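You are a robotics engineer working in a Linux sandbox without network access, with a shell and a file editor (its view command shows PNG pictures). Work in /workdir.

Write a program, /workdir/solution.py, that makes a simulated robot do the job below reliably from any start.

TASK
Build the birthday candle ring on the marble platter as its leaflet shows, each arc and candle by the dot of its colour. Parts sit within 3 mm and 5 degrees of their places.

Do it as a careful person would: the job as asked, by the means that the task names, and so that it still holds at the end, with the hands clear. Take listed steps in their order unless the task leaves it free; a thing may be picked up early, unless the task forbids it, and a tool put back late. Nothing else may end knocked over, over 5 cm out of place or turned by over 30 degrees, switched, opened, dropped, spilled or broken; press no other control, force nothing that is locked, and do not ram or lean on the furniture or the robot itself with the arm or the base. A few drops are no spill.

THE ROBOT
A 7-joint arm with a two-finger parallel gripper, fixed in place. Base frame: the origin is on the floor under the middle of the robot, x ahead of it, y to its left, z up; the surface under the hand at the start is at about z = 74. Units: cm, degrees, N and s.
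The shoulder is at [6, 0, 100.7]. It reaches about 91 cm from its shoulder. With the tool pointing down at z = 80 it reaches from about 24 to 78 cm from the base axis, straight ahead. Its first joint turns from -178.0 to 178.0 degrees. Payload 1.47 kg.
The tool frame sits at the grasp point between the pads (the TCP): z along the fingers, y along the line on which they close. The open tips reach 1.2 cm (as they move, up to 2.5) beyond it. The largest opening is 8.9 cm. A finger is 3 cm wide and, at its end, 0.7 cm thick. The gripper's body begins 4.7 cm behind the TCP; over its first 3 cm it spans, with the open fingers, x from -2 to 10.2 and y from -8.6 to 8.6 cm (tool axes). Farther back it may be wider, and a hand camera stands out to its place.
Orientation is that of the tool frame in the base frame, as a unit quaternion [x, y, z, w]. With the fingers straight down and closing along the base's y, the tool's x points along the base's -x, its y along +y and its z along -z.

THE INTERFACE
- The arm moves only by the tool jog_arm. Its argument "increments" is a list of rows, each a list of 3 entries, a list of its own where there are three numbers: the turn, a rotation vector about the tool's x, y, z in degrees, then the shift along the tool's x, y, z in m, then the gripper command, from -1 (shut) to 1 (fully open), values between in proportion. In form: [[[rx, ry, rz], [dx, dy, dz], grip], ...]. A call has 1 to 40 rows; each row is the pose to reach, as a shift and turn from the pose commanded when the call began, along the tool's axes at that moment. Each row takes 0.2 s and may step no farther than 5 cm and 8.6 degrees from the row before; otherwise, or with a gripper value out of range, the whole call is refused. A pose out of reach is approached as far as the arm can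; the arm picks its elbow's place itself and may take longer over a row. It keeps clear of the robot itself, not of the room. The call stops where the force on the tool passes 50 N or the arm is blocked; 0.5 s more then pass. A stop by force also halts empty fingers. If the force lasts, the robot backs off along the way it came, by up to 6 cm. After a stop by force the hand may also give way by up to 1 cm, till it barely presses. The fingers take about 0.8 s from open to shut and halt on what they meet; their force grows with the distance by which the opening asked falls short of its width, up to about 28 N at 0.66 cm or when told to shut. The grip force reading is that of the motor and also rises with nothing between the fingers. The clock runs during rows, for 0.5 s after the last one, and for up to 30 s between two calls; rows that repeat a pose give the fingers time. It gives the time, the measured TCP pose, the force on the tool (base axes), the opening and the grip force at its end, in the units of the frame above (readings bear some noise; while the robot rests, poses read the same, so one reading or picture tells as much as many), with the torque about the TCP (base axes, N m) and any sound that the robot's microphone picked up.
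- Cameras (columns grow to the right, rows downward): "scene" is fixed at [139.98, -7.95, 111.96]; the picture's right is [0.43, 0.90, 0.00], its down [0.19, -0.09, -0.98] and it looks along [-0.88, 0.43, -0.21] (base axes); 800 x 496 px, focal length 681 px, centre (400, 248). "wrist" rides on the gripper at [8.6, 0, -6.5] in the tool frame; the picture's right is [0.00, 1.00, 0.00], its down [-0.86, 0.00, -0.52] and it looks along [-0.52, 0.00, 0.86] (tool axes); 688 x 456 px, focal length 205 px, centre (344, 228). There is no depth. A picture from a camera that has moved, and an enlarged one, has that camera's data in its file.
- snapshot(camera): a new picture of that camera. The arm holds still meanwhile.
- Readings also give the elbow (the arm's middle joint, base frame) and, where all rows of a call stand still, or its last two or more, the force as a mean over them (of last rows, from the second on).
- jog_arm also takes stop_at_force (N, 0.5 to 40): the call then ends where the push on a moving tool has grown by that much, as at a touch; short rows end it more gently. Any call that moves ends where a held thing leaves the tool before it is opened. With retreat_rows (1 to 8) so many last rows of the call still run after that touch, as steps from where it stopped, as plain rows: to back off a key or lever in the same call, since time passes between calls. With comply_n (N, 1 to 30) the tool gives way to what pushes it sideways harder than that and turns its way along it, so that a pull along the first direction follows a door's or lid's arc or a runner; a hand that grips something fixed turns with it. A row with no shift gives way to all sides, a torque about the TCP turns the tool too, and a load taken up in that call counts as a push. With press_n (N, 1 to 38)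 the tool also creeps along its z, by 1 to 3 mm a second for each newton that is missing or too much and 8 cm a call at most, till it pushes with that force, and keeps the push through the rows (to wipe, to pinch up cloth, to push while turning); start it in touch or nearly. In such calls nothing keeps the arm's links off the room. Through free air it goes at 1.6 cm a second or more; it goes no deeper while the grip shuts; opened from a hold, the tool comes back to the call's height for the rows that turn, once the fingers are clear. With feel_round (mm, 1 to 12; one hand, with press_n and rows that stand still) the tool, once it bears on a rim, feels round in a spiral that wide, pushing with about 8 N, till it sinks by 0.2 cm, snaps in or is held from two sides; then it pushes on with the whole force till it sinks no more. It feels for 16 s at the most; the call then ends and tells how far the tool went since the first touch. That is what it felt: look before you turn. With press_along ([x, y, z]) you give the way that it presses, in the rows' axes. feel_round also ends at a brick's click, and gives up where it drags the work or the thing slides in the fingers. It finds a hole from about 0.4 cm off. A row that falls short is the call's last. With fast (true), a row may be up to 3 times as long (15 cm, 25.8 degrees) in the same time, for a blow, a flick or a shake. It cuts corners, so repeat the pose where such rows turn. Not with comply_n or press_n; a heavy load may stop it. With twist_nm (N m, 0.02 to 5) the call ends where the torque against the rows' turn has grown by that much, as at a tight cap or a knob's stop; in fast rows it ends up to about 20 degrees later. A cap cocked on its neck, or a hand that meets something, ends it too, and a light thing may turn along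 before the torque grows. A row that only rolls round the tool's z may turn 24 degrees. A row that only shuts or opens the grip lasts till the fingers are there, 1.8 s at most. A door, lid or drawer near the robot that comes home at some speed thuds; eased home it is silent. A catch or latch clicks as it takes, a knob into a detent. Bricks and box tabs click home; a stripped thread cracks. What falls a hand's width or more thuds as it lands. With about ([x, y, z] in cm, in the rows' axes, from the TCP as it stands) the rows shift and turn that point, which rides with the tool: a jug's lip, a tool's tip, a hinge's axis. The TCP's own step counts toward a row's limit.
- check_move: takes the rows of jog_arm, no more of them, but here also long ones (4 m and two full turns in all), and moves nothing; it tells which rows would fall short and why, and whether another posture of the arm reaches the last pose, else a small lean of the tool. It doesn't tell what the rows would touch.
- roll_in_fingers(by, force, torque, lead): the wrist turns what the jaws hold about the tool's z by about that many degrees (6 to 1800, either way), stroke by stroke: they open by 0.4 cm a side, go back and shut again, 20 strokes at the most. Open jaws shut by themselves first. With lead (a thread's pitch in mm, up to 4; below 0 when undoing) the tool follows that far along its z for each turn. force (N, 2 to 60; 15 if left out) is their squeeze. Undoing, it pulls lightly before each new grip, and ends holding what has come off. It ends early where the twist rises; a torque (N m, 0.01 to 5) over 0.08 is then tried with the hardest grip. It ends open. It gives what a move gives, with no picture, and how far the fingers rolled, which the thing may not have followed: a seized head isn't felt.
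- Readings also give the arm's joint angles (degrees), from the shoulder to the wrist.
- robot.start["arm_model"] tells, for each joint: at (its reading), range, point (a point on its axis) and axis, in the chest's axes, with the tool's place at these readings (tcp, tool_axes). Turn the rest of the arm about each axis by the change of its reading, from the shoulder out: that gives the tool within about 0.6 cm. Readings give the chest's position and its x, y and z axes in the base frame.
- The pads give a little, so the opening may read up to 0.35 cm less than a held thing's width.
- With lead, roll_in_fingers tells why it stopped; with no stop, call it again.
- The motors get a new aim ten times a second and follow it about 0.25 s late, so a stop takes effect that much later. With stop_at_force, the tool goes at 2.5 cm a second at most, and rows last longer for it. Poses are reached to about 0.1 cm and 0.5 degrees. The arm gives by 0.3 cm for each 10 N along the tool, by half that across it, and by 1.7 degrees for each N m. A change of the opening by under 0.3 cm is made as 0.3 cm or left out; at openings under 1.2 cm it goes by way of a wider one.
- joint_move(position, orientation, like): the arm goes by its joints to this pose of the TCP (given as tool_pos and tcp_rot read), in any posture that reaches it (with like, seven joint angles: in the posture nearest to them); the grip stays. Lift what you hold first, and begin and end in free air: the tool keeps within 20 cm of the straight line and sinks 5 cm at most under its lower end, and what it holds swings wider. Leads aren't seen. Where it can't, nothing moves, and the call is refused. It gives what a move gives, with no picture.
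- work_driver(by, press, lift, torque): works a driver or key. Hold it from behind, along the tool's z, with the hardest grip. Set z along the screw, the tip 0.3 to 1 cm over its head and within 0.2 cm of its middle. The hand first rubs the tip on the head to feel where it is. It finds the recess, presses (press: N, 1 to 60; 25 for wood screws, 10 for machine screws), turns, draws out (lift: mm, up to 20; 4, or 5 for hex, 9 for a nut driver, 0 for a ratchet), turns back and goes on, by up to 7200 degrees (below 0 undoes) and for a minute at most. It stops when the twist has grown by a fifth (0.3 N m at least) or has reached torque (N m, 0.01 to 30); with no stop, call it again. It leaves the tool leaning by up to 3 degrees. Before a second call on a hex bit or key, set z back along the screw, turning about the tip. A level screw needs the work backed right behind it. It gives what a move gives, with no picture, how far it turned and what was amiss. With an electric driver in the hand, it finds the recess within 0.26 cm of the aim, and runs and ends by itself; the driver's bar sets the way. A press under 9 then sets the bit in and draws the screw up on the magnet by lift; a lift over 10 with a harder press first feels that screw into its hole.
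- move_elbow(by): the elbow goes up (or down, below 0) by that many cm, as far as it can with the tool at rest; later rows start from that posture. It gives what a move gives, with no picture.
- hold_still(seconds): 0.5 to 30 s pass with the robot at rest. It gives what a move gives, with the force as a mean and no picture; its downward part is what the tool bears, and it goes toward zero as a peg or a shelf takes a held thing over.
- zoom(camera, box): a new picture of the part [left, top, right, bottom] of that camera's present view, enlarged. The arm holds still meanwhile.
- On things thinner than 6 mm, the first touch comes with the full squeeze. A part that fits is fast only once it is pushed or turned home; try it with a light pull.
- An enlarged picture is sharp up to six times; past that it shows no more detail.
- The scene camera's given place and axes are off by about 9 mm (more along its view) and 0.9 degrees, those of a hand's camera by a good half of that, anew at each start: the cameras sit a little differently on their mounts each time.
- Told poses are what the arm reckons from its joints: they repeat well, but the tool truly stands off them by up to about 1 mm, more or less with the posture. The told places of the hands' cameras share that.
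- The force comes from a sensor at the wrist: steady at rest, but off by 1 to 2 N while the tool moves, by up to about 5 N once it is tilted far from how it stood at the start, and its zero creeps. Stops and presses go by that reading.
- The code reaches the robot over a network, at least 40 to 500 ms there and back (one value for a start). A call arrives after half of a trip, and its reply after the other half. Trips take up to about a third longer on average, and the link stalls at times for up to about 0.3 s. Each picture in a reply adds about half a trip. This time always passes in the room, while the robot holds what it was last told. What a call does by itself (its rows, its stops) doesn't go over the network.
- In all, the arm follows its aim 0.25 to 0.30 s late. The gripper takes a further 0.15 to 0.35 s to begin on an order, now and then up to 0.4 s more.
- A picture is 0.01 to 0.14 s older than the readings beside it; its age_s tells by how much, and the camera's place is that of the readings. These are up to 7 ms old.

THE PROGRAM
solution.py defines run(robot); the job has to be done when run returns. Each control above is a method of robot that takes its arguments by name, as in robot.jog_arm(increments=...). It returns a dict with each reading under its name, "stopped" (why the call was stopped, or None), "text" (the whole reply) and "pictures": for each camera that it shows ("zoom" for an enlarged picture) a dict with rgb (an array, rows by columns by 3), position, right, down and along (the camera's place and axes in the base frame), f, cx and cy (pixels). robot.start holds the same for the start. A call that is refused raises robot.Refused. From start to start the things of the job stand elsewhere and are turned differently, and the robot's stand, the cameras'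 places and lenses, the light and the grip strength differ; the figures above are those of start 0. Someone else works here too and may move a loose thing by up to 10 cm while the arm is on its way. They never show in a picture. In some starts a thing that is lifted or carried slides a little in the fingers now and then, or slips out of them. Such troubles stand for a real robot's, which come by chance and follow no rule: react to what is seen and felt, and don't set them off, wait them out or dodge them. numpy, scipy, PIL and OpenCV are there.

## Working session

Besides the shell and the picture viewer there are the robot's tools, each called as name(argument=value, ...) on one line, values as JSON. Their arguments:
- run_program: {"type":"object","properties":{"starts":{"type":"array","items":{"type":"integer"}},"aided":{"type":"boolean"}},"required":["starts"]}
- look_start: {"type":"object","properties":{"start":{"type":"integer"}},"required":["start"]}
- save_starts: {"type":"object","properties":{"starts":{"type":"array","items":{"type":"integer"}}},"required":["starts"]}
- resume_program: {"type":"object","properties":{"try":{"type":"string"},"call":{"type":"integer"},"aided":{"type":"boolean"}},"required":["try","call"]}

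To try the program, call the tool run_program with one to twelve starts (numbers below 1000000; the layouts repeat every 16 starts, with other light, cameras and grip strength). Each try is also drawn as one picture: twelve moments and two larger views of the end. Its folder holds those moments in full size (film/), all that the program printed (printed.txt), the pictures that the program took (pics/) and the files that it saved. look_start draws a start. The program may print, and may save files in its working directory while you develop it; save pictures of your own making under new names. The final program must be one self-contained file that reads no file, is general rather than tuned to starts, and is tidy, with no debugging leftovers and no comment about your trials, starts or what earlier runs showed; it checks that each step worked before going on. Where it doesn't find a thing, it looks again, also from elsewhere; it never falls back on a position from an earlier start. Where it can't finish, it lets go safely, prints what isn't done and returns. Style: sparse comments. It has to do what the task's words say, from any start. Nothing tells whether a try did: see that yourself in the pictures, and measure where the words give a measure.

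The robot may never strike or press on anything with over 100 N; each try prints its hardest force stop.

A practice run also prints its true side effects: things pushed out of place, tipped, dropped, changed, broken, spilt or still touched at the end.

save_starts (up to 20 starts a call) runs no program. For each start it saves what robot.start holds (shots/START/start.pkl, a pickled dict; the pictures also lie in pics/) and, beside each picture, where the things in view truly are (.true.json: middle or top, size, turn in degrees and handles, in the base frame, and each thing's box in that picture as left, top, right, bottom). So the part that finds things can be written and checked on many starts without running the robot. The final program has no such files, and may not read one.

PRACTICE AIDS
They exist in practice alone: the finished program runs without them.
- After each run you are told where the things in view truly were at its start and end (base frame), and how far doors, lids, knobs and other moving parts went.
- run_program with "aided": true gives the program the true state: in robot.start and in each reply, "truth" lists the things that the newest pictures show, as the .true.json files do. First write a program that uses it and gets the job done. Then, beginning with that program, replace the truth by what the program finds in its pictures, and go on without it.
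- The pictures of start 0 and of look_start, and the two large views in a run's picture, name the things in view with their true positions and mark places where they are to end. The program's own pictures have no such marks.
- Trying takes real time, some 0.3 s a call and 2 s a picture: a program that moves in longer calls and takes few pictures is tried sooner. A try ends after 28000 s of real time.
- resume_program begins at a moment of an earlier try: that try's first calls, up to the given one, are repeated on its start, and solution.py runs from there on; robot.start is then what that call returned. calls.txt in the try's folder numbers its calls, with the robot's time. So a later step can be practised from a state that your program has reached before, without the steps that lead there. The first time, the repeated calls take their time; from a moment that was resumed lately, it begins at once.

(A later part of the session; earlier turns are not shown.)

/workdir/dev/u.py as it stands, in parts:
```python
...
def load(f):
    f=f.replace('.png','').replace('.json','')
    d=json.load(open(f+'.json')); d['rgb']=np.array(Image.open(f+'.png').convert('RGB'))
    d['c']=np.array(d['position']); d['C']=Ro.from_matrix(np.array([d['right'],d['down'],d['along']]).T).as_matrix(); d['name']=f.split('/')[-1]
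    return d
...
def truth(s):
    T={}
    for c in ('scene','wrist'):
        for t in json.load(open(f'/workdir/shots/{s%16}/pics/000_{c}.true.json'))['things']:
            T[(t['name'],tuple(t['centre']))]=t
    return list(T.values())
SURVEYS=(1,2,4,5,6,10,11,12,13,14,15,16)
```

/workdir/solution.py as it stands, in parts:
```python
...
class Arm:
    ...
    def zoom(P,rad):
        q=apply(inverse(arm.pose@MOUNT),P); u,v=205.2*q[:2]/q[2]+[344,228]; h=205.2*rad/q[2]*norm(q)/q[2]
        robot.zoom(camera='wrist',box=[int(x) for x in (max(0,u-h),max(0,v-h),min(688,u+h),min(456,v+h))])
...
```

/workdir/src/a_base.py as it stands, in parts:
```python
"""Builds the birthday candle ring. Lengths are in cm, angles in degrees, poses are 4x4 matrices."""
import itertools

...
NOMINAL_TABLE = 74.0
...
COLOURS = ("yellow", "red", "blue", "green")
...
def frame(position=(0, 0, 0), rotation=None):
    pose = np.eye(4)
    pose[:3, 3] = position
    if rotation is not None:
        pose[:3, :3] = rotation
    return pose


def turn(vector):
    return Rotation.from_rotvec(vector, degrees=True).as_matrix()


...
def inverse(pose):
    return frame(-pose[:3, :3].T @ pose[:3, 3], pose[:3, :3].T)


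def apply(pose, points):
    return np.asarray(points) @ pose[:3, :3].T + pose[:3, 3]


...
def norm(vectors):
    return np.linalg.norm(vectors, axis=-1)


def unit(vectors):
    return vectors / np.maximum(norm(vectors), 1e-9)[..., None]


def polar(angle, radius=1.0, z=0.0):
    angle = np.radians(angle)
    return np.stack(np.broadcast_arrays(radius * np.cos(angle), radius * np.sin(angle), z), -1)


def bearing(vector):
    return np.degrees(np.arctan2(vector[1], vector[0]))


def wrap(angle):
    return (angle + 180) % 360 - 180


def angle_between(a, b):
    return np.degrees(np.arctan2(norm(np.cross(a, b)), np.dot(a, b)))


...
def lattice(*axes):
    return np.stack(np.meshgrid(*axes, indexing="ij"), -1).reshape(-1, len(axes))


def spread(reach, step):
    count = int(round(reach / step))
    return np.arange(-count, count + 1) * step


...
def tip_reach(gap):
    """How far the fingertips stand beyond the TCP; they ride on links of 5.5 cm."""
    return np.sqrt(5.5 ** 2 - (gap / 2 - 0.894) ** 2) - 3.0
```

View /workdir/v/a.png

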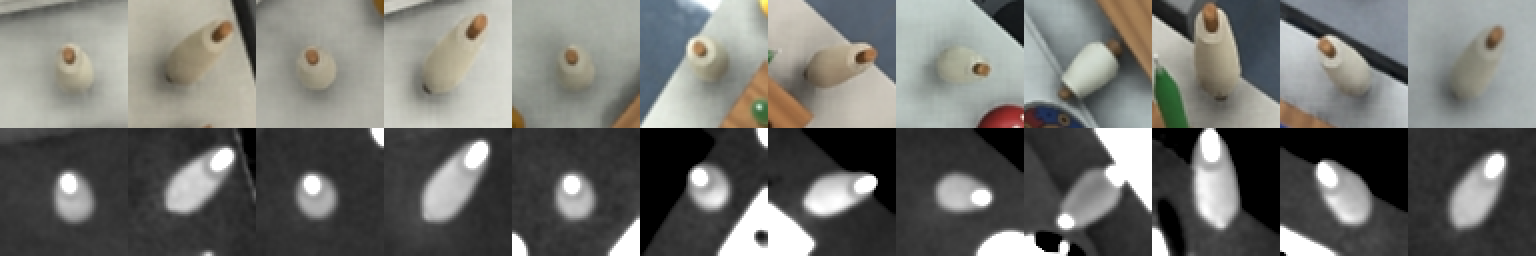

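```bash
cd /workdir; cat > src/c_shapes.py <<'E'
# ---------------------------------------------------------------- shapes

def flat_distance(outline, holes=()):
    """Signed distance to a polygon with round holes, as a function of two coordinate arrays."""
    outline = np.asarray(outline, float)
    low, high = outline.min(0) - 3, outline.max(0) + 3
    cell = (high - low).max() / 900
    inside = np.zeros(((high - low) / cell).astype(int)[::-1] + 2, np.uint8)
    cv2.fillPoly(inside, [np.round((outline - low) / cell).astype(np.int32)], 1)
    for centre, radius in holes:
        cv2.circle(inside, np.round((centre[:2] - low) / cell).astype(int).tolist(), round(radius / cell), 0, -1)
    table = cell * (cv2.distanceTransform(1 - inside, cv2.DIST_L2, 5) - cv2.distanceTransform(inside, cv2.DIST_L2, 5))

    def distance(a, b):
        near_a, near_b = np.clip(a, low[0], high[0]), np.clip(b, low[1], high[1])
        rows, columns = ((near_b - low[1]) / cell + 0.5).astype(int), ((near_a - low[0]) / cell + 0.5).astype(int)
        return table[rows, columns] + np.maximum(abs(a - near_a), abs(b - near_b))
    return distance


def loft_edges(rings, first_cap=-Z):
    """Edges of a stack of rings, as rows of: start, end, and the normals of the two faces that meet there."""
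    rings = np.asarray(rings)
    onward = np.roll(rings, -1, 1)
    faces = unit(np.cross((onward - rings)[:-1] + (onward - rings)[1:], rings[1:] - rings[:-1]))
    cap = np.broadcast_to(first_cap, rings[:1].shape)
    around = np.stack([rings, onward, np.concatenate([cap, faces]), np.concatenate([faces, -cap])], 2)
    upward = np.stack([rings[:-1], rings[1:], np.roll(faces, 1, 1), faces], 2)
    return np.concatenate([around.reshape(-1, 4, 3), upward.reshape(-1, 4, 3)])


def circles(profile, centre=(0, 0, 0)):
    return [polar(np.arange(0, 360, 7.5), radius, z) + centre for radius, z in profile]


class Shape:
    """A solid: points along its edges, for matching it to pictures, and its signed distance."""

    def __init__(self, edges, distance, bare=None):
        self.distance = distance
        lengths = norm(edges[:, 1] - edges[:, 0])
        counts = np.ceil(lengths / 0.25).astype(int)
        share = np.concatenate([(np.arange(n) + 0.5) / n for n in counts])[:, None]
        start, end, self.face_a, self.face_b = np.repeat(edges, counts, 0).transpose(1, 0, 2)
        self.points = start + share * (end - start)
        self.tangents = unit(end - start)
        self.lengths = np.repeat(lengths / counts, counts)
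        self.sharp = (self.face_a * self.face_b).sum(1) < 0.78
        self.bare = bare(self.points) if bare else np.zeros(len(self.points), bool)
        self.middle = (self.points.min(0) + self.points.max(0)) / 2
        self.radius = norm(self.points - self.middle).max()
        self.skin = self.points[np.unique(np.round(self.points / 0.45), axis=0, return_index=True)[1]]


def turned_shape(profile, bare=None):
    flat = flat_distance(profile + [(-radius, z) for radius, z in profile[::-1]])
    return Shape(loft_edges(circles(profile)), lambda p: flat(np.hypot(p[..., 0], p[..., 1]), p[..., 2]), bare)


def slab_shape(outline, height, chamfer, holes=()):
    outline = np.array([(point[0], point[1], 0) for point in outline], float)
    normals = np.cross(unit(np.roll(outline, -1, 0) - outline), Z)
    before = np.roll(normals, 1, 0)
    inset = outline - chamfer * (normals + before) / (1 + (normals * before).sum(1))[:, None]
    edges = [loft_edges([inset, outline + chamfer * Z, outline + (height - chamfer) * Z, inset + height * Z])]
    for centre, r in holes:
        bore = [(r + 0.12, height), (r, height - 0.12), (r, 0.12), (r + 0.12, 0)]
        edges.append(loft_edges(circles(bore, centre), Z))
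    flat = flat_distance(outline[:, :2], holes)

    def distance(p):
        side, level = flat(p[..., 0], p[..., 1]), abs(p[..., 2] - height / 2) - height / 2
        return np.where((side > 0) & (level > 0), np.hypot(side, level), np.maximum(side, level))
    return Shape(np.concatenate(edges), distance)


def board_shape(length, width, height):
    return slab_shape(np.array([(-1, -1), (1, -1), (1, 1), (-1, 1)]) * (length / 2, width / 2), height, 0.08)


RING_INNER, RING_MIDDLE, RING_OUTER = 5.6, 7.7, 9.8
MARBLE_TOP, HUB_TOP, DOT_CIRCLE, PIN_FROM_DOT = 2.0, 3.2, 4.2, 27.0
LEAFLET_LEAN, LEAFLET_WIDTH, LEAFLET_HEIGHT = 35.0, 42.0, 32.0

ARC = slab_shape(
    [*polar(np.linspace(0.15, 89.85, 25), RING_OUTER), (0.03, 8.2), (-1.3, 8.6), (-1.3, 6.8), (0.03, 7.2),
     *polar(np.linspace(89.7, 0.3, 19), RING_INNER), (7.14, 0.03), (6.73, 1.35), (8.67, 1.35), (8.26, 0.03)],
    2.0, 0.08, [(polar(45, RING_MIDDLE), 0.82), (polar(45 + PIN_FROM_DOT, RING_MIDDLE), 0.34)])
CUP = turned_shape([(0.69, 0), (0.79, 0.1), (0.79, 1.3), (1.15, 1.3), (1.6, 1.62), (1.55, 1.7), (1.1, 1.5),
                    (0.8, 1.5), (0.8, 2.7), (0.68, 2.7), (0.57, 2.59), (0.57, 0.4)])
STEM = turned_shape([(0.48, 0), (0.58, 0.1), (0.58, 1.1), (1.05, 1.1), (1.4, 1.9), (1.3, 3.0), (0.9, 5.0),
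                     (0.4, 5.0), (0.4, 5.8), (0.3, 5.9)], bare=lambda p: np.hypot(p[:, 0], p[:, 1]) < 0.6)
HAT = turned_shape([(2.35, 0), (2.5, 0.3), (2.45, 1.1), (2.0, 1.75), (1.1, 2.25), (0.2, 2.4)])
CANDLE = turned_shape([(0.44, 0), (0.53, 0.1), (0.53, 2.3), (0.6, 3.0), (0.6, 8.8), (0.18, 10.0)])
WICK = turned_shape([(0.1, 10.0), (0.1, 10.8)])
MARBLE = turned_shape([(10.8, 0), (10.8, 1.8), (10.55, MARBLE_TOP)])
HUB = turned_shape([(5.5, MARBLE_TOP), (5.5, 3.08), (5.38, HUB_TOP), (0.71, HUB_TOP), (0.61, 3.1), (0.61, 2.05)])
PIN = turned_shape([(0.3, 0), (0.3, 1.3), (0.2, 1.4)])
DOT = turned_shape([(0.85, 0), (0.85, 0.02)])
RACK = board_shape(10.4, 25.0, 2.0)
LEAFLET = board_shape(LEAFLET_HEIGHT, LEAFLET_WIDTH + 3, 2.0)

PAINTS = COLOURS + ("wood", "cream")
SHAPES = {"arc": ARC, "cup": CUP, "stem": STEM, "hat": HAT, "candle": CANDLE, "wick": WICK, "marble": MARBLE,
          "hub": HUB, "pin": PIN, "dot": DOT, "rack": RACK, "leaflet": LEAFLET}


class Thing:
    def __init__(self, kind, paint, pose):
        self.kind, self.paint, self.pose = kind, paint, pose
        self.shape = SHAPES[kind]

    def at(self, pose):
        return Thing(self.kind, self.paint, pose)

    @property
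    def middle(self):
        return apply(self.pose, self.shape.middle)

    @property
    def skin(self):
        return apply(self.pose, self.shape.skin)

    @property
    def tilt(self):
        return angle_between(self.pose[:3, 2], Z)

    def distance(self, points):
        return self.shape.distance(apply(inverse(self.pose), points))


def hand_boxes(gap):
    """The hand as boxes (low and high corner) in the tool frame; the first four are the fingers."""
    tip, y = tip_reach(gap), gap / 2
    one_side = [((-1.52, y, tip - 4.0), (1.52, y + 0.7, tip)),
                ((-1.0, y + 0.3, tip - 4.0), (1.0, y + 1.25, tip - 0.75)),
                ((-1.4, y + 0.3, tip - 5.1), (1.4, y + 2.1, tip - 3.7)),
                ((-1.4, 0.6 * y, -4.7), (1.4, y + 3.4, tip - 4.5)),
                ((-0.8, y + 2.0, tip - 9.5), (0.8, 0.8 * y + 5.2, tip - 5.4 - 0.2 * y))]
    boxes = [np.sort(np.array(box) * (1, side, 1), 0) for box in one_side for side in (1, -1)]
    return np.array(boxes + [((-2.5, -5.2, -8.0), (2.5, 5.2, -4.7)),
                             ((-3.7, -5.2, -15.5), (3.7, 5.2, -8.0)),
                             ((-5.9, -2.0, -12.2), (-3.7, 2.0, -8.0)),
                             ((3.7, -0.6, -12.8), (7.5, 0.6, -9.0)),
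                             ((7.5, -1.4, -10.0), (11.0, 1.4, -6.4)),
                             ((-4.8, -4.8, -27.0), (4.8, 4.8, -15.5))])


@functools.lru_cache(maxsize=64)
def hand_skin(gap):
    """Points on the hand, and the extra room that each of them is to be given."""
    points, extra = [], []
    for index, (low, high) in enumerate(hand_boxes(gap)):
        spacing, room = (0.4, 0.0) if index < 4 else (0.8, 0.35) if index < 11 else (1.4, 0.7)
        grid = lattice(*[np.linspace(a, b, int((b - a) / spacing) + 2) for a, b in zip(low, high)])
        grid = grid[(np.isclose(grid, low) | np.isclose(grid, high)).any(1)]
        points.append(grid)
        extra.append(np.full(len(grid), room))
    return np.concatenate(points), np.concatenate(extra)


E
sed -i 's/^import itertools/import functools\nimport itertools/' src/a_base.py
cat > src/d_vision.py <<'E'
# ---------------------------------------------------------------- pictures

MOUNT = frame((8.544, -0.047, -6.516), turn(Y * -31.12) @ turn(Z * 90))
RAY_STEPS = 0.1 * 1.17 ** np.arange(30)


def ramp(value, zero, one):
    return np.clip((value - zero) / (one - zero), 0, 1)


class Lens:
    """What is learnt about the hand camera: its offset on the mount and its colour cast."""

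    def __init__(self):
        self.offset = np.eye(4)
        self.white = None


class View:
    """One picture of the hand camera."""

    def __init__(self, picture, lens, gap):
        axes = Rotation.from_matrix(np.array([picture["right"], picture["down"], picture["along"]]).T)
        self.told = frame(picture["position"], axes.as_matrix())
        self.tool = self.told @ inverse(MOUNT)
        self.lens, self.gap, self.rgb = lens, gap, np.asarray(picture["rgb"], np.uint8)
        self.focal, self.centre = picture["f"], np.array([picture["cx"], picture["cy"]]) - 0.5
        self.size = np.array(self.rgb.shape[1::-1])

    @property
    def eye(self):
        return self.told @ self.lens.offset

    @functools.cached_property
    def balanced(self):
        white = self.lens.white
        if white is None:
            pixels = self.rgb[::4, ::4].reshape(-1, 3).astype(float)
            paleness = 3 * pixels.min(1) - 2 * pixels.max(1) - 255 * (pixels.max(1) > 250)
            white = np.median(pixels[paleness >= np.percentile(paleness, 75)], 0) + 1e-3
        return cv2.GaussianBlur(self.rgb.astype(np.float32), (0, 0), 0.7) * np.float32(white.mean() / white / 170)

    @functools.cached_property
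    def contrast(self):
        return cv2.transform(self.balanced, np.array([[0.3, 0.4, 0.3], [1.2, -1.2, 0], [0.9, 0.9, -1.8]]))

    @functools.cached_property
    def paints(self):
        """For each of PAINTS, how much each pixel looks like it. Brass counts as yellow."""
        hue, saturation, value = cv2.split(cv2.cvtColor(self.balanced, cv2.COLOR_RGB2HSV))
        hue = (hue + 60) % 360 - 60
        vivid = ramp(saturation, 0.25, 0.4) * ramp(value * saturation, 0.04, 0.09)
        warm = vivid * ramp(hue, 13, 19) * ramp(hue, 72, 62)
        golden = ramp(hue + 50 * np.maximum(saturation - 0.62, 0), 31.5, 35.5)
        cream = (ramp(saturation, 0.05, 0.09) * ramp(saturation, 0.38, 0.3) * ramp(value, 0.25, 0.35)
                 * ramp(hue, 12, 22) * ramp(hue, 75, 60))
        green = ramp(saturation, 0.16, 0.28) * ramp(value * saturation, 0.025, 0.05) * ramp(abs(hue - 130), 35, 25)
        return np.stack([warm * golden, vivid * ramp(abs(hue), 17, 11), vivid * ramp(abs(hue - 229), 12, 9), green,
                         warm * (1 - golden), cv2.morphologyEx(cream, cv2.MORPH_OPEN, np.ones((3, 3)))])

    def project(self, points):
        local = apply(inverse(self.eye), points)
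        pixels = local[..., :2] / np.maximum(local[..., 2:], 1e-3) * self.focal + self.centre
        return np.clip(pixels, -1e4, 1e4)

    def rays(self, pixels):
        flat = (np.asarray(pixels, float) - self.centre) / self.focal
        return unit(np.concatenate([flat, np.ones_like(flat[..., :1])], -1) @ self.eye[:3, :3].T)

    def on_level(self, pixels, z):
        rays, origin = self.rays(pixels), self.eye[:3, 3]
        return origin + rays * (z - origin[2]) / np.minimum(rays[..., 2:], -1e-3)

    def within(self, pixels, border=2):
        return ((pixels >= border) & (pixels <= self.size - 1 - border)).all(-1)

    def cells(self, pixels):
        index = np.clip(pixels + 0.5, 0, self.size - 1).astype(int)
        return index[..., 1], index[..., 0]

    def paint_at(self, paint, pixels):
        return self.paints[(paint, *self.cells(pixels))]

    def behind_hand(self, points, margin=0.06):
        to_tool = inverse(self.tool)
        origin = apply(to_tool, self.eye[:3, 3])
        rays = (apply(to_tool, points) - origin)[:, None, None] + 1e-9
        boxes = hand_boxes(self.gap)[:11] + np.array([-margin, margin])[:, None]
        crossings = (boxes - origin) / rays
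        enter, leave = crossings.min(2).max(2), crossings.max(2).min(2)
        return ((enter < leave) & (enter > 0) & (enter < 1)).any(1)

    @functools.cached_property
    def open_pixels(self):
        width, height = self.size
        grid = lattice(np.arange(4, height, 8), np.arange(4, width, 8))[:, ::-1]
        hidden = self.behind_hand(self.eye[:3, 3] + 50 * self.rays(grid), 0.2)
        coarse = hidden.reshape(-1, len(range(4, width, 8))).astype(np.uint8)
        return cv2.resize(coarse, (int(width), int(height)), interpolation=cv2.INTER_NEAREST) == 0

    def sees(self, points, things):
        """Which points lie in the picture with neither the hand nor one of the things before them."""
        seen = self.within(self.project(points)) & ~self.behind_hand(points)
        back = unit(self.eye[:3, 3] - points)
        for thing in things:
            offset, radius = thing.middle - points, thing.shape.radius
            along = (offset * back).sum(1)
            near = np.flatnonzero(seen & (norm(offset - np.maximum(along, 0)[:, None] * back) < radius))
            if not len(near):
                continue
            start, way = apply(inverse(thing.pose), points[near]), back[near] @ thing.pose[:3, :3]
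            travel = np.maximum(along[near] - radius, 0.15)
            for _ in range(14):
                distance = thing.shape.distance(start + way * travel[:, None])
                seen[near[distance < 0]] = False
                travel += np.maximum(distance, 0) + 0.12
        return seen


# ---------------------------------------------------------------- matching shapes to pictures

def outline(thing, view, count):
    """Points on the edges that the thing shows: place, outward direction, paint, and whether on its rim."""
    shape = thing.shape
    back = unit(apply(inverse(thing.pose), view.eye[:3, 3]) - shape.points)
    front_a, front_b = (shape.face_a * back).sum(1) > 0, (shape.face_b * back).sum(1) > 0
    grazed = front_a != front_b
    weight = shape.lengths * norm(np.cross(shape.tangents, back))
    total = np.cumsum(weight * (grazed + 0.4 * (front_a & front_b & shape.sharp)))
    index = np.unique(np.searchsorted(total, (np.arange(count) + 0.5) / count * total[-1]))
    points, back = shape.points[index], back[index]
    outward = unit(np.cross(shape.tangents[index], back))
    outward *= np.sign((outward * (shape.face_a + shape.face_b)[index]).sum(1) + 1e-9)[:, None]
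    ray = back[:, None] * RAY_STEPS[RAY_STEPS < 2 * shape.radius, None]
    shown = shape.distance((points + 0.04 * outward)[:, None] + ray).min(1) > 0
    rim = grazed[index] & (shape.distance((points + 0.08 * outward)[:, None] - ray).min(1) > 0)
    paint = np.where(shape.bare[index], PAINTS.index("wood"), PAINTS.index(thing.paint))
    return apply(thing.pose, points[shown]), outward[shown] @ thing.pose[:3, :3].T, paint[shown], rim[shown]


def rim_scores(thing, shifts, views, others, band):
    """For each shift of the thing, how well its paint lies just inside its rim and not just outside."""
    total, weight = np.zeros(len(shifts)), 0.3
    for view in views:
        points, outward, paint, rim = outline(thing, view, 110)
        seen = rim & view.sees(points, others)
        if seen.sum() < 5:
            continue
        moved = points[seen] + shifts[:, None]
        inner, outer = (view.paint_at(paint[seen], view.project(moved + s * outward[seen])) for s in (-band, band))
        total += (inner - 0.8 * outer).sum(1) / rim.sum()
        weight += seen.sum() / rim.sum()
    return total / weight


Edges = collections.namedtuple("Edges", "points outward offset weight pixel rim painted")


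def find_edges(thing, view, others, reach):
    """Looks across each edge of the thing's outline for the edge in the picture."""
    count = int(np.clip(110 * thing.shape.radius, 60, 260))
    points, outward, paint, rim = outline(thing, view, count)
    seen = view.sees(points, others)
    if seen.sum() < 4:
        return None
    points, outward, paint, rim = points[seen], outward[seen], paint[seen], rim[seen]
    pixels = view.project(points)
    across = (view.project(points + 0.01 * outward) - pixels) / 0.01
    pixel, across = 1 / norm(across), unit(across)
    span = np.maximum(reach / pixel, 2.0)
    stride = max(0.5, np.median(span) / 25)
    half = max(1, round(1 / stride))
    steps = spread(np.median(span) * 1.3 + 4 * half * stride, stride)
    line = pixels[:, None] + across[:, None] * steps[:, None]
    aside = (across[:, ::-1] * (1, -1) * np.clip(0.03 / pixel, 0.5, 2.0)[:, None])[:, None]
    colour = sum(cv2.remap(view.contrast, (line + side * aside).astype(np.float32), None, cv2.INTER_LINEAR,
                           borderMode=cv2.BORDER_REPLICATE) for side in (-1, 0, 1)) / 3
    change = norm(ndimage.gaussian_filter1d(colour, 0.8 * half, axis=1, order=1, mode="nearest")) * 3 * half
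    own = ndimage.uniform_filter1d(view.paint_at(paint[:, None], line), 2 * half - 1, axis=1)
    inner, outer = np.roll(own, 2 * half, 1), np.roll(own, -2 * half, 1)
    before, after = np.roll(change, 1, 1), np.roll(change, -1, 1)
    merit = change / (change + 0.12) * np.where(rim[:, None], 0.1 + inner * (1.1 - 0.8 * outer), 0.4)
    merit *= (change >= before) & (change > after) & (change > 0.035) & (abs(steps) <= 1.3 * span[:, None])
    merit[:, :2 * half] = merit[:, -2 * half:] = 0
    best = np.arange(len(points)), (merit * np.exp(-0.5 * (steps / span[:, None]) ** 2)).argmax(1)
    fine = 0.5 * (before - after)[best] / np.minimum((before + after - 2 * change)[best], -1e-6)
    offset = (steps[best[1]] + stride * np.clip(fine, -0.5, 0.5)) * pixel
    weight = merit[best] * (rim | (span * pixel < 0.16))
    return Edges(points, outward, offset, weight, pixel, rim, inner[best])


def gather_edges(things, views, others, reach):
    found = [find_edges(thing, view, [other for other in others if other is not thing], reach)
             for view in views for thing in things]
    found = [edges for edges in found if edges]
    return Edges(*map(np.concatenate, zip(*found))) if found else None


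def agreement(edges):
    """The share of a rim that the pictures confirm."""
    if edges is None:
        return 0.0
    close = np.exp(-0.5 * (edges.offset / np.maximum(0.05, 1.1 * edges.pixel)) ** 2)
    return float((close * ramp(edges.weight, 0.02, 0.16))[edges.rim].sum() / (edges.rim.sum() + 2))


def fit(things, views, others, freedom, reach=0.5, about=None):
    """Moves the things, as one body, onto their edges in the views and returns the agreement.

    freedom: the spread allowed in three shifts and three turns, in the frame `about`."""
    about = frame(things[0].middle) if about is None else about
    stiffness = np.diag(1 / np.square(np.concatenate([freedom[:3], np.radians(freedom[3:])])))
    starts, change = [inverse(about) @ thing.pose for thing in things], np.zeros(6)
    for span in [r for r in (1.2, 0.8, 0.8, 0.5, 0.5, 0.3, 0.2, 0.12, 0.08, 0.07) if r <= reach]:
        edges = gather_edges(things, views, others, span)
        if edges is None:
            return 0.0
        outward = edges.outward @ about[:3, :3]
        slopes = np.hstack([outward, np.cross(apply(inverse(about), edges.points) - change[:3], outward)])
        trust = edges.weight / np.hypot(0.05, 1.5 * edges.pixel) ** 2
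        step = np.zeros(6)
        for softness in (1.0, 0.6, 0.35, 0.25):
            misfit = (edges.offset - slopes @ step) / np.maximum(softness * span, 0.7 * edges.pixel)
            weighted = slopes.T * trust / (1 + misfit ** 2) ** 2
            step = np.linalg.solve(weighted @ slopes + stiffness, weighted @ edges.offset - stiffness @ change)
        change += step
        for thing, start in zip(things, starts):
            thing.pose = about @ frame(change[:3], turn(np.degrees(change[3:]))) @ start
    return agreement(gather_edges(things, views, others, 0.1))


def find_dots(view, z):
    """The middles of the hub's four dots, in the order of COLOURS, or None."""
    blobs = []
    for paint in range(4):
        mask = ((view.paints[paint] > 0.5) & view.open_pixels).astype(np.uint8)
        blobs.append([])
        for contour in cv2.findContours(mask, cv2.RETR_LIST, cv2.CHAIN_APPROX_NONE)[0]:
            if len(contour) < 10 or not view.within(contour).all():
                continue
            m = cv2.moments(view.on_level(contour[:, 0], z)[:, :2].astype(np.float32))
            if 0.9 < m["m00"] < 3.6 and m["nu20"] + m["nu02"] < 0.175:
                blobs[-1].append((m["m10"] / m["m00"], m["m01"] / m["m00"], z))
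    square = DOT_CIRCLE * np.array([2 ** 0.5] * 4 + [2, 2])
    best, least = None, 0.06
    for dots in map(np.array, itertools.product(*blobs)):
        ratios = np.sort([norm(a - b) for a, b in itertools.combinations(dots, 2)]) / square
        error = np.ptp(ratios) / 2 + abs(ratios.mean() - 1) / 3
        between = view.project((dots + dots.mean(0)) / 2)
        if error < least and view.paint_at(PAINTS.index("wood"), between).mean() > 0.4:
            best, least = dots, error
    return best


def calibrate(lens, sightings):
    """Solves for the camera's offset and the hub's pose from (view, dot pixels) pairs.

    Returns the pose of the hub's top, each dot's angle on it and each view's remaining error."""
    view, pixels = sightings[0]
    dots = view.on_level(pixels, NOMINAL_TABLE + HUB_TOP)
    angles = np.array([bearing(dot - dots.mean(0)) for dot in dots])
    quarters = np.round(wrap(angles - angles[0]) / 90) * 90

    def misses(values):
        lens.offset = frame(values[:3], turn(values[3:6]))
        places = values[6:9] + polar(values[9] + quarters, DOT_CIRCLE, 0.02)
        return np.array([(v.project(places) - seen) / v.focal * norm(v.eye[:3, 3] - values[6:9])
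                         for v, seen in sightings])

    def costs(values):
        return np.concatenate([misses(values).ravel() / 0.02, values[:6] / 0.7, [(values[8] - dots[0, 2]) / 0.5]])

    values = least_squares(costs, np.concatenate([np.zeros(6), dots.mean(0), angles[:1]]), loss="soft_l1").x
    return frame(values[6:9], turn(Z * values[9])), quarters, norm(misses(values)).mean(1)


E
sed -i 's/^import functools/import collections\nimport functools/' src/a_base.py
cat > build.sh <<'E'
#!/bin/sh
cd /workdir; cat src/*.py > solution.py; cp solution.py dev/sol.py
E
chmod +x build.sh; cat src/*.py > dev/sol.py
cd dev; cat > t1.py <<'E'
from u import load,glob,truth,SURVEYS,np
from sol import *
import pickle,time
out={}
for s in SURVEYS:
    t0=time.time()
    lens=Lens(); W=sorted(glob.glob(f'../runs/005_start{s}/pics/*wrist.png'))
    v=View(load(W[1]),lens,8.88); d0=find_dots(v,77.2)
    S=[]
    for f in sorted(glob.glob(f'../runs/005_start{s}/pics/*zoom.png')):
        v=View(load(f),lens,8.88); d=find_dots(v,77.2)
        if d is not None: S.append((v,v.project(d)))
    hub,q,e=calibrate(lens,S)
    t=[t for t in truth(s) if 'platter' in t['name']][0]
    V=[View(load(f),lens,8.88) for f in W[2:]]
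    ring=hub[:3,3]+polar(np.arange(0,360,4),13,-3.2)
    px=np.vstack([v.rgb[v.cells(v.project(ring))][v.sees(ring,[])] for v in V]); lens.white=np.median(px[px.max(1)<245],0)
    print(s,None if d0 is None else d0.mean(0)[:2]-t['centre'][:2],len(S),hub[:3,3]-t['centre']-[0,0,1.5],round(wrap(bearing(hub[:3,0])-135-t['yaw']),1),q,e,lens.offset[:3,3],round(time.time()-t0,1))
    out[s]=(lens.offset,lens.white,hub,q)
pickle.dump(out,open('cals.pkl','wb'))
E
python3 t1.py
```

```text
1 None 4 [ 0.08  -0.032  0.016] 0.0 [  0. -90. 180.  90.] [0.021 0.007 0.023 0.009] [-0.017 -0.    -0.563] 0.3
2 None 4 [-0.084 -0.004  0.006] -0.9 [   0.  -90. -180.   90.] [0.021 0.006 0.017 0.005] [0.19  0.338 0.568] 0.3
4 None 4 [ 0.01  -0.041  0.005] 0.3 [   0.  -90. -180.   90.] [0.01  0.004 0.011 0.004] [ 0.186 -0.249  0.372] 0.3
5 None 4 [0.001 0.009 0.109] -0.2 [  0. -90. 180.  90.] [0.009 0.003 0.01  0.005] [0.146 0.006 0.287] 0.3
6 None 4 [-0.06   0.013 -0.072] -0.0 [   0.  -90. -180.   90.] [0.012 0.005 0.015 0.006] [ 0.257 -0.346  0.221] 0.3
10 None 4 [-0.083  0.023 -0.035] -0.1 [  0. -90. 180.  90.] [0.023 0.005 0.021 0.008] [-0.441 -0.065  1.266] 0.3
11 None 4 [-0.061 -0.06   0.016] -0.2 [  0. -90. 180.  90.] [0.035 0.004 0.041 0.006] [ 0.046 -0.015  0.344] 0.3
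12 [-0.223 -0.193] 4 [-0.015 -0.015  0.02 ] -1.1 [   0.  -90. -180.   90.] [0.008 0.011 0.008 0.006] [0.347 0.037 0.772] 0.3
13 None 4 [-0.022  0.066  0.005] -0.3 [   0.  -90. -180.   90.] [0.013 0.004 0.011 0.005] [ 0.025 -0.441  0.274] 0.3
14 [0.156 0.349] 4 [-0.069 -0.038 -0.045] 0.6 [  0. -90. 180.  90.] [0.029 0.005 0.033 0.004] [-0.11   0.058  0.26 ] 0.3
15 None 4 [ 0.031 -0.045 -0.014] 0.5 [   0.  -90. -180.   90.] [0.009 0.005 0.014 0.004] [-0.195  0.054 -0.232] 0.3
16 None 4 [ 0.02   0.015 -0.016] -0.5 [  0. -90. 180.  90.] [0.007 0.01  0.008 0.009] [-0.182 -0.27  -0.651] 0.3
```

```bash
cd /workdir && ls -la . src dev && cat build.sh && cat src/a_base.py src/b_arm.py
```

```text
.:
total 56
drwxr-xr-x  9 agent agent 4096 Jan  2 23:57 .
drwxr-xr-x 22 root  root  4096 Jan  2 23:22 ..
-rwxr-xr-x  1 agent agent   77 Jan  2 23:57 build.sh
drwxr-xr-x  2 agent agent 4096 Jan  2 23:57 dev
-rw-r--r--  1 agent agent  657 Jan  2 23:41 mont.py
drwxr-xr-x  2 agent agent 4096 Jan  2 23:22 pics
drwxr-xr-x 17 agent agent 4096 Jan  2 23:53 runs
drwxr-xr-x 18 agent agent 4096 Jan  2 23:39 shots
-rw-r--r--  1 agent agent 8105 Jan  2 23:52 solution.py
drwxr-xr-x  2 agent agent 4096 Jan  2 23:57 src
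drwxr-xr-x  3 agent agent 4096 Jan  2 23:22 start0
drwxr-xr-x  2 agent agent 4096 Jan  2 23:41 v

dev:
total 84
drwxr-xr-x 2 agent agent  4096 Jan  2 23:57 .
drwxr-xr-x 9 agent agent  4096 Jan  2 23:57 ..
-rw-r--r-- 1 agent agent  1762 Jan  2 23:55 c1.py
-rw-r--r-- 1 agent agent  1615 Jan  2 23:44 cal0.py
-rw-r--r-- 1 agent agent   216 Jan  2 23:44 cal3.npy
-rw-r--r-- 1 agent agent  5414 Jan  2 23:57 cals.pkl
-rw-r--r-- 1 agent agent   258 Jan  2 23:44 g1.py
-rw-r--r-- 1 agent agent  1731 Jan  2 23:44 g2.py
-rw-r--r-- 1 agent agent  1894 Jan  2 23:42 mini.py
-rw-r--r-- 1 agent agent   176 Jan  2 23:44 scene3.npy
-rw-r--r-- 1 agent agent 28987 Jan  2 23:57 sol.py
-rw-r--r-- 1 agent agent  1035 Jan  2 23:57 t1.py
-rw-r--r-- 1 agent agent  2222 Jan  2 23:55 u.py

src:
total 44
drwxr-xr-x 2 agent agent  4096 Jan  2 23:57 .
drwxr-xr-x 9 agent agent  4096 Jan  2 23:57 ..
-rw-r--r-- 1 agent agent  3783 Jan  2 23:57 a_base.py
-rw-r--r-- 1 agent agent  2824 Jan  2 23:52 b_arm.py
-rw-r--r-- 1 agent agent  8201 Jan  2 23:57 c_shapes.py
-rw-r--r-- 1 agent agent 14179 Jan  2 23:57 d_vision.py
#!/bin/sh
cd /workdir; cat src/*.py > solution.py; cp solution.py dev/sol.py
"""Builds the birthday candle ring. Lengths are in cm, angles in degrees, poses are 4x4 matrices."""
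import collections
import functools
import itertools

import cv2
import numpy as np
from scipy import ndimage
from scipy.optimize import least_squares
from scipy.spatial.transform import Rotation

X, Y, Z = np.eye(3)
NOMINAL_TABLE = 74.0
SHOULDER = np.array([6.0, 0.0, 100.7])
FULL_GAP = 8.9
COLOURS = ("yellow", "red", "blue", "green")


class Trouble(Exception):
    """A step that did not work."""


# ---------------------------------------------------------------- geometry

def frame(position=(0, 0, 0), rotation=None):
    pose = np.eye(4)
    pose[:3, 3] = position
    if rotation is not None:
        pose[:3, :3] = rotation
    return pose


def turn(vector):
    return Rotation.from_rotvec(vector, degrees=True).as_matrix()


def turn_vector(pose):
    return Rotation.from_matrix(pose[:3, :3]).as_rotvec(degrees=True)


def inverse(pose):
    return frame(-pose[:3, :3].T @ pose[:3, 3], pose[:3, :3].T)


def apply(pose, points):
    return np.asarray(points) @ pose[:3, :3].T + pose[:3, 3]


def shifted(pose, shift):
    return frame(pose[:3, 3] + shift, pose[:3, :3])


def norm(vectors):
    return np.linalg.norm(vectors, axis=-1)


def unit(vectors):
    return vectors / np.maximum(norm(vectors), 1e-9)[..., None]


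def polar(angle, radius=1.0, z=0.0):
    angle = np.radians(angle)
    return np.stack(np.broadcast_arrays(radius * np.cos(angle), radius * np.sin(angle), z), -1)


def bearing(vector):
    return np.degrees(np.arctan2(vector[1], vector[0]))


def wrap(angle):
    return (angle + 180) % 360 - 180


def angle_between(a, b):
    return np.degrees(np.arctan2(norm(np.cross(a, b)), np.dot(a, b)))


def swing(a, b):
    """The shortest turn, as a vector, that takes direction a to direction b."""
    axis = np.cross(a, b)
    return unit(axis if norm(axis) > 1e-9 else Y) * angle_between(a, b)


def lattice(*axes):
    return np.stack(np.meshgrid(*axes, indexing="ij"), -1).reshape(-1, len(axes))


def spread(reach, step):
    count = int(round(reach / step))
    return np.arange(-count, count + 1) * step


def azimuth(point):
    return bearing(point - SHOULDER)


def pointing_down(heading, lean=0.0):
    """Tool axes with the camera's side towards the heading, leaned about the closing line."""
    return turn(Z * heading) @ np.diag([1.0, -1.0, -1.0]) @ turn(Y * lean)


def tilt_and_twist(pose):
    """Splits a tool pose into its tilt and the wrist's twist from facing away from the robot."""
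    tilt = swing(-Z, pose[:3, 2])
    return tilt, wrap(bearing(turn(-tilt) @ pose[:3, 0]) - azimuth(pose[:3, 3]))


def blend(a, b, share):
    rotation = a[:3, :3] @ turn(share * turn_vector(inverse(a) @ b))
    return frame(a[:3, 3] + share * (b[:3, 3] - a[:3, 3]), rotation)


def straight(a, b, step):
    change = inverse(a) @ b
    count = int(max(norm(change[:3, 3]) / step, norm(turn_vector(change)) / 6)) + 1
    return [blend(a, b, (i + 1) / count) for i in range(count)]


def sweep(a, b, step=3.0):
    """Poses from a to b that twist the wrist the way round which its joint allows."""
    (tilt_a, twist_a), (tilt_b, twist_b) = tilt_and_twist(a), tilt_and_twist(b)
    start, end = twist_a + azimuth(a[:3, 3]), twist_b + azimuth(b[:3, 3])
    shift = b[:3, 3] - a[:3, 3]
    count = int(max(norm(shift) / step, (abs(end - start) + norm(tilt_b - tilt_a)) / 7.5)) + 1
    return [frame(a[:3, 3] + s * shift,
                  turn(tilt_a + s * (tilt_b - tilt_a)) @ pointing_down(start + s * (end - start)))
            for s in np.arange(1, count + 1) / count]


def tip_reach(gap):
    """How far the fingertips stand beyond the TCP; they ride on links of 5.5 cm."""
    return np.sqrt(5.5 ** 2 - (gap / 2 - 0.894) ** 2) - 3.0


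# ---------------------------------------------------------------- the arm

class Arm:
    """Moves the tool through poses given in the base frame."""

    def __init__(self, robot):
        self.robot = robot
        self.opening = FULL_GAP
        self._read(robot.start)
        self.aim = self.pose

    def _read(self, reply):
        self.reply = reply
        self.pose = frame(reply["tool_pos"], Rotation.from_quat(reply["tcp_rot"]).as_matrix())
        self.gap = reply["finger_gap"]
        self.force = np.array(reply.get("mean force", reply["contact_force"]))

    def _rows(self, poses):
        grip = float(np.clip(2 * self.opening / FULL_GAP - 1, -1, 1))
        steps = [inverse(self.aim) @ pose for pose in poses]
        return [[turn_vector(s).tolist(), (s[:3, 3] / 100).tolist(), grip] for s in steps]

    def follow(self, poses, **options):
        """Goes through the poses and tells whether it got to the last one."""
        for first in range(0, len(poses), 40):
            batch = poses[first:first + 40]
            self._read(self.robot.jog_arm(increments=self._rows(batch), **options))
            miss = inverse(batch[-1]) @ self.pose
            if self.reply["stopped"] or norm(miss[:3, 3]) > 0.8 or norm(turn_vector(miss)) > 3:
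                self.aim = self.pose
                return False
            # Rows count from the commanded pose, which is not told: readings in free air keep it true.
            moved_freely = norm(self.force) < 2 and norm(batch[-1][:3, 3] - self.aim[:3, 3]) > 1
            self.aim = blend(batch[-1], self.pose, 0.4 if moved_freely else 0.0)
        return True

    def line(self, pose, step=2.0, **options):
        return self.follow(straight(self.aim, pose, step), **options)

    def grip(self, opening):
        self.opening = opening
        self.follow([self.aim] * 3)

    def can_follow(self, poses):
        picks = np.unique(np.linspace(0, len(poses) - 1, 40).round().astype(int))
        try:
            reply = self.robot.check_move(increments=self._rows([poses[i] for i in picks]))
        except self.robot.Refused:
            return False
        return not str(reply.get("would fall short", "")).startswith("row")

    def square_up(self):
        """Brings a drifted elbow back over the line from the shoulder to the hand."""
        joints = self.reply["joint angles"]
        if abs(joints[2]) < 25 and abs(joints[4]) < 45:
            return
        like = [azimuth(self.pose[:3, 3]), 0, 0, 110, 0, 70, -tilt_and_twist(self.pose)[1]]
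        try:
            self._read(self.robot.joint_move(position=self.reply["tool_pos"], orientation=self.reply["tcp_rot"],
                                             like=[float(angle) for angle in like]))
        except self.robot.Refused:
            return
        self.aim = self.pose
```

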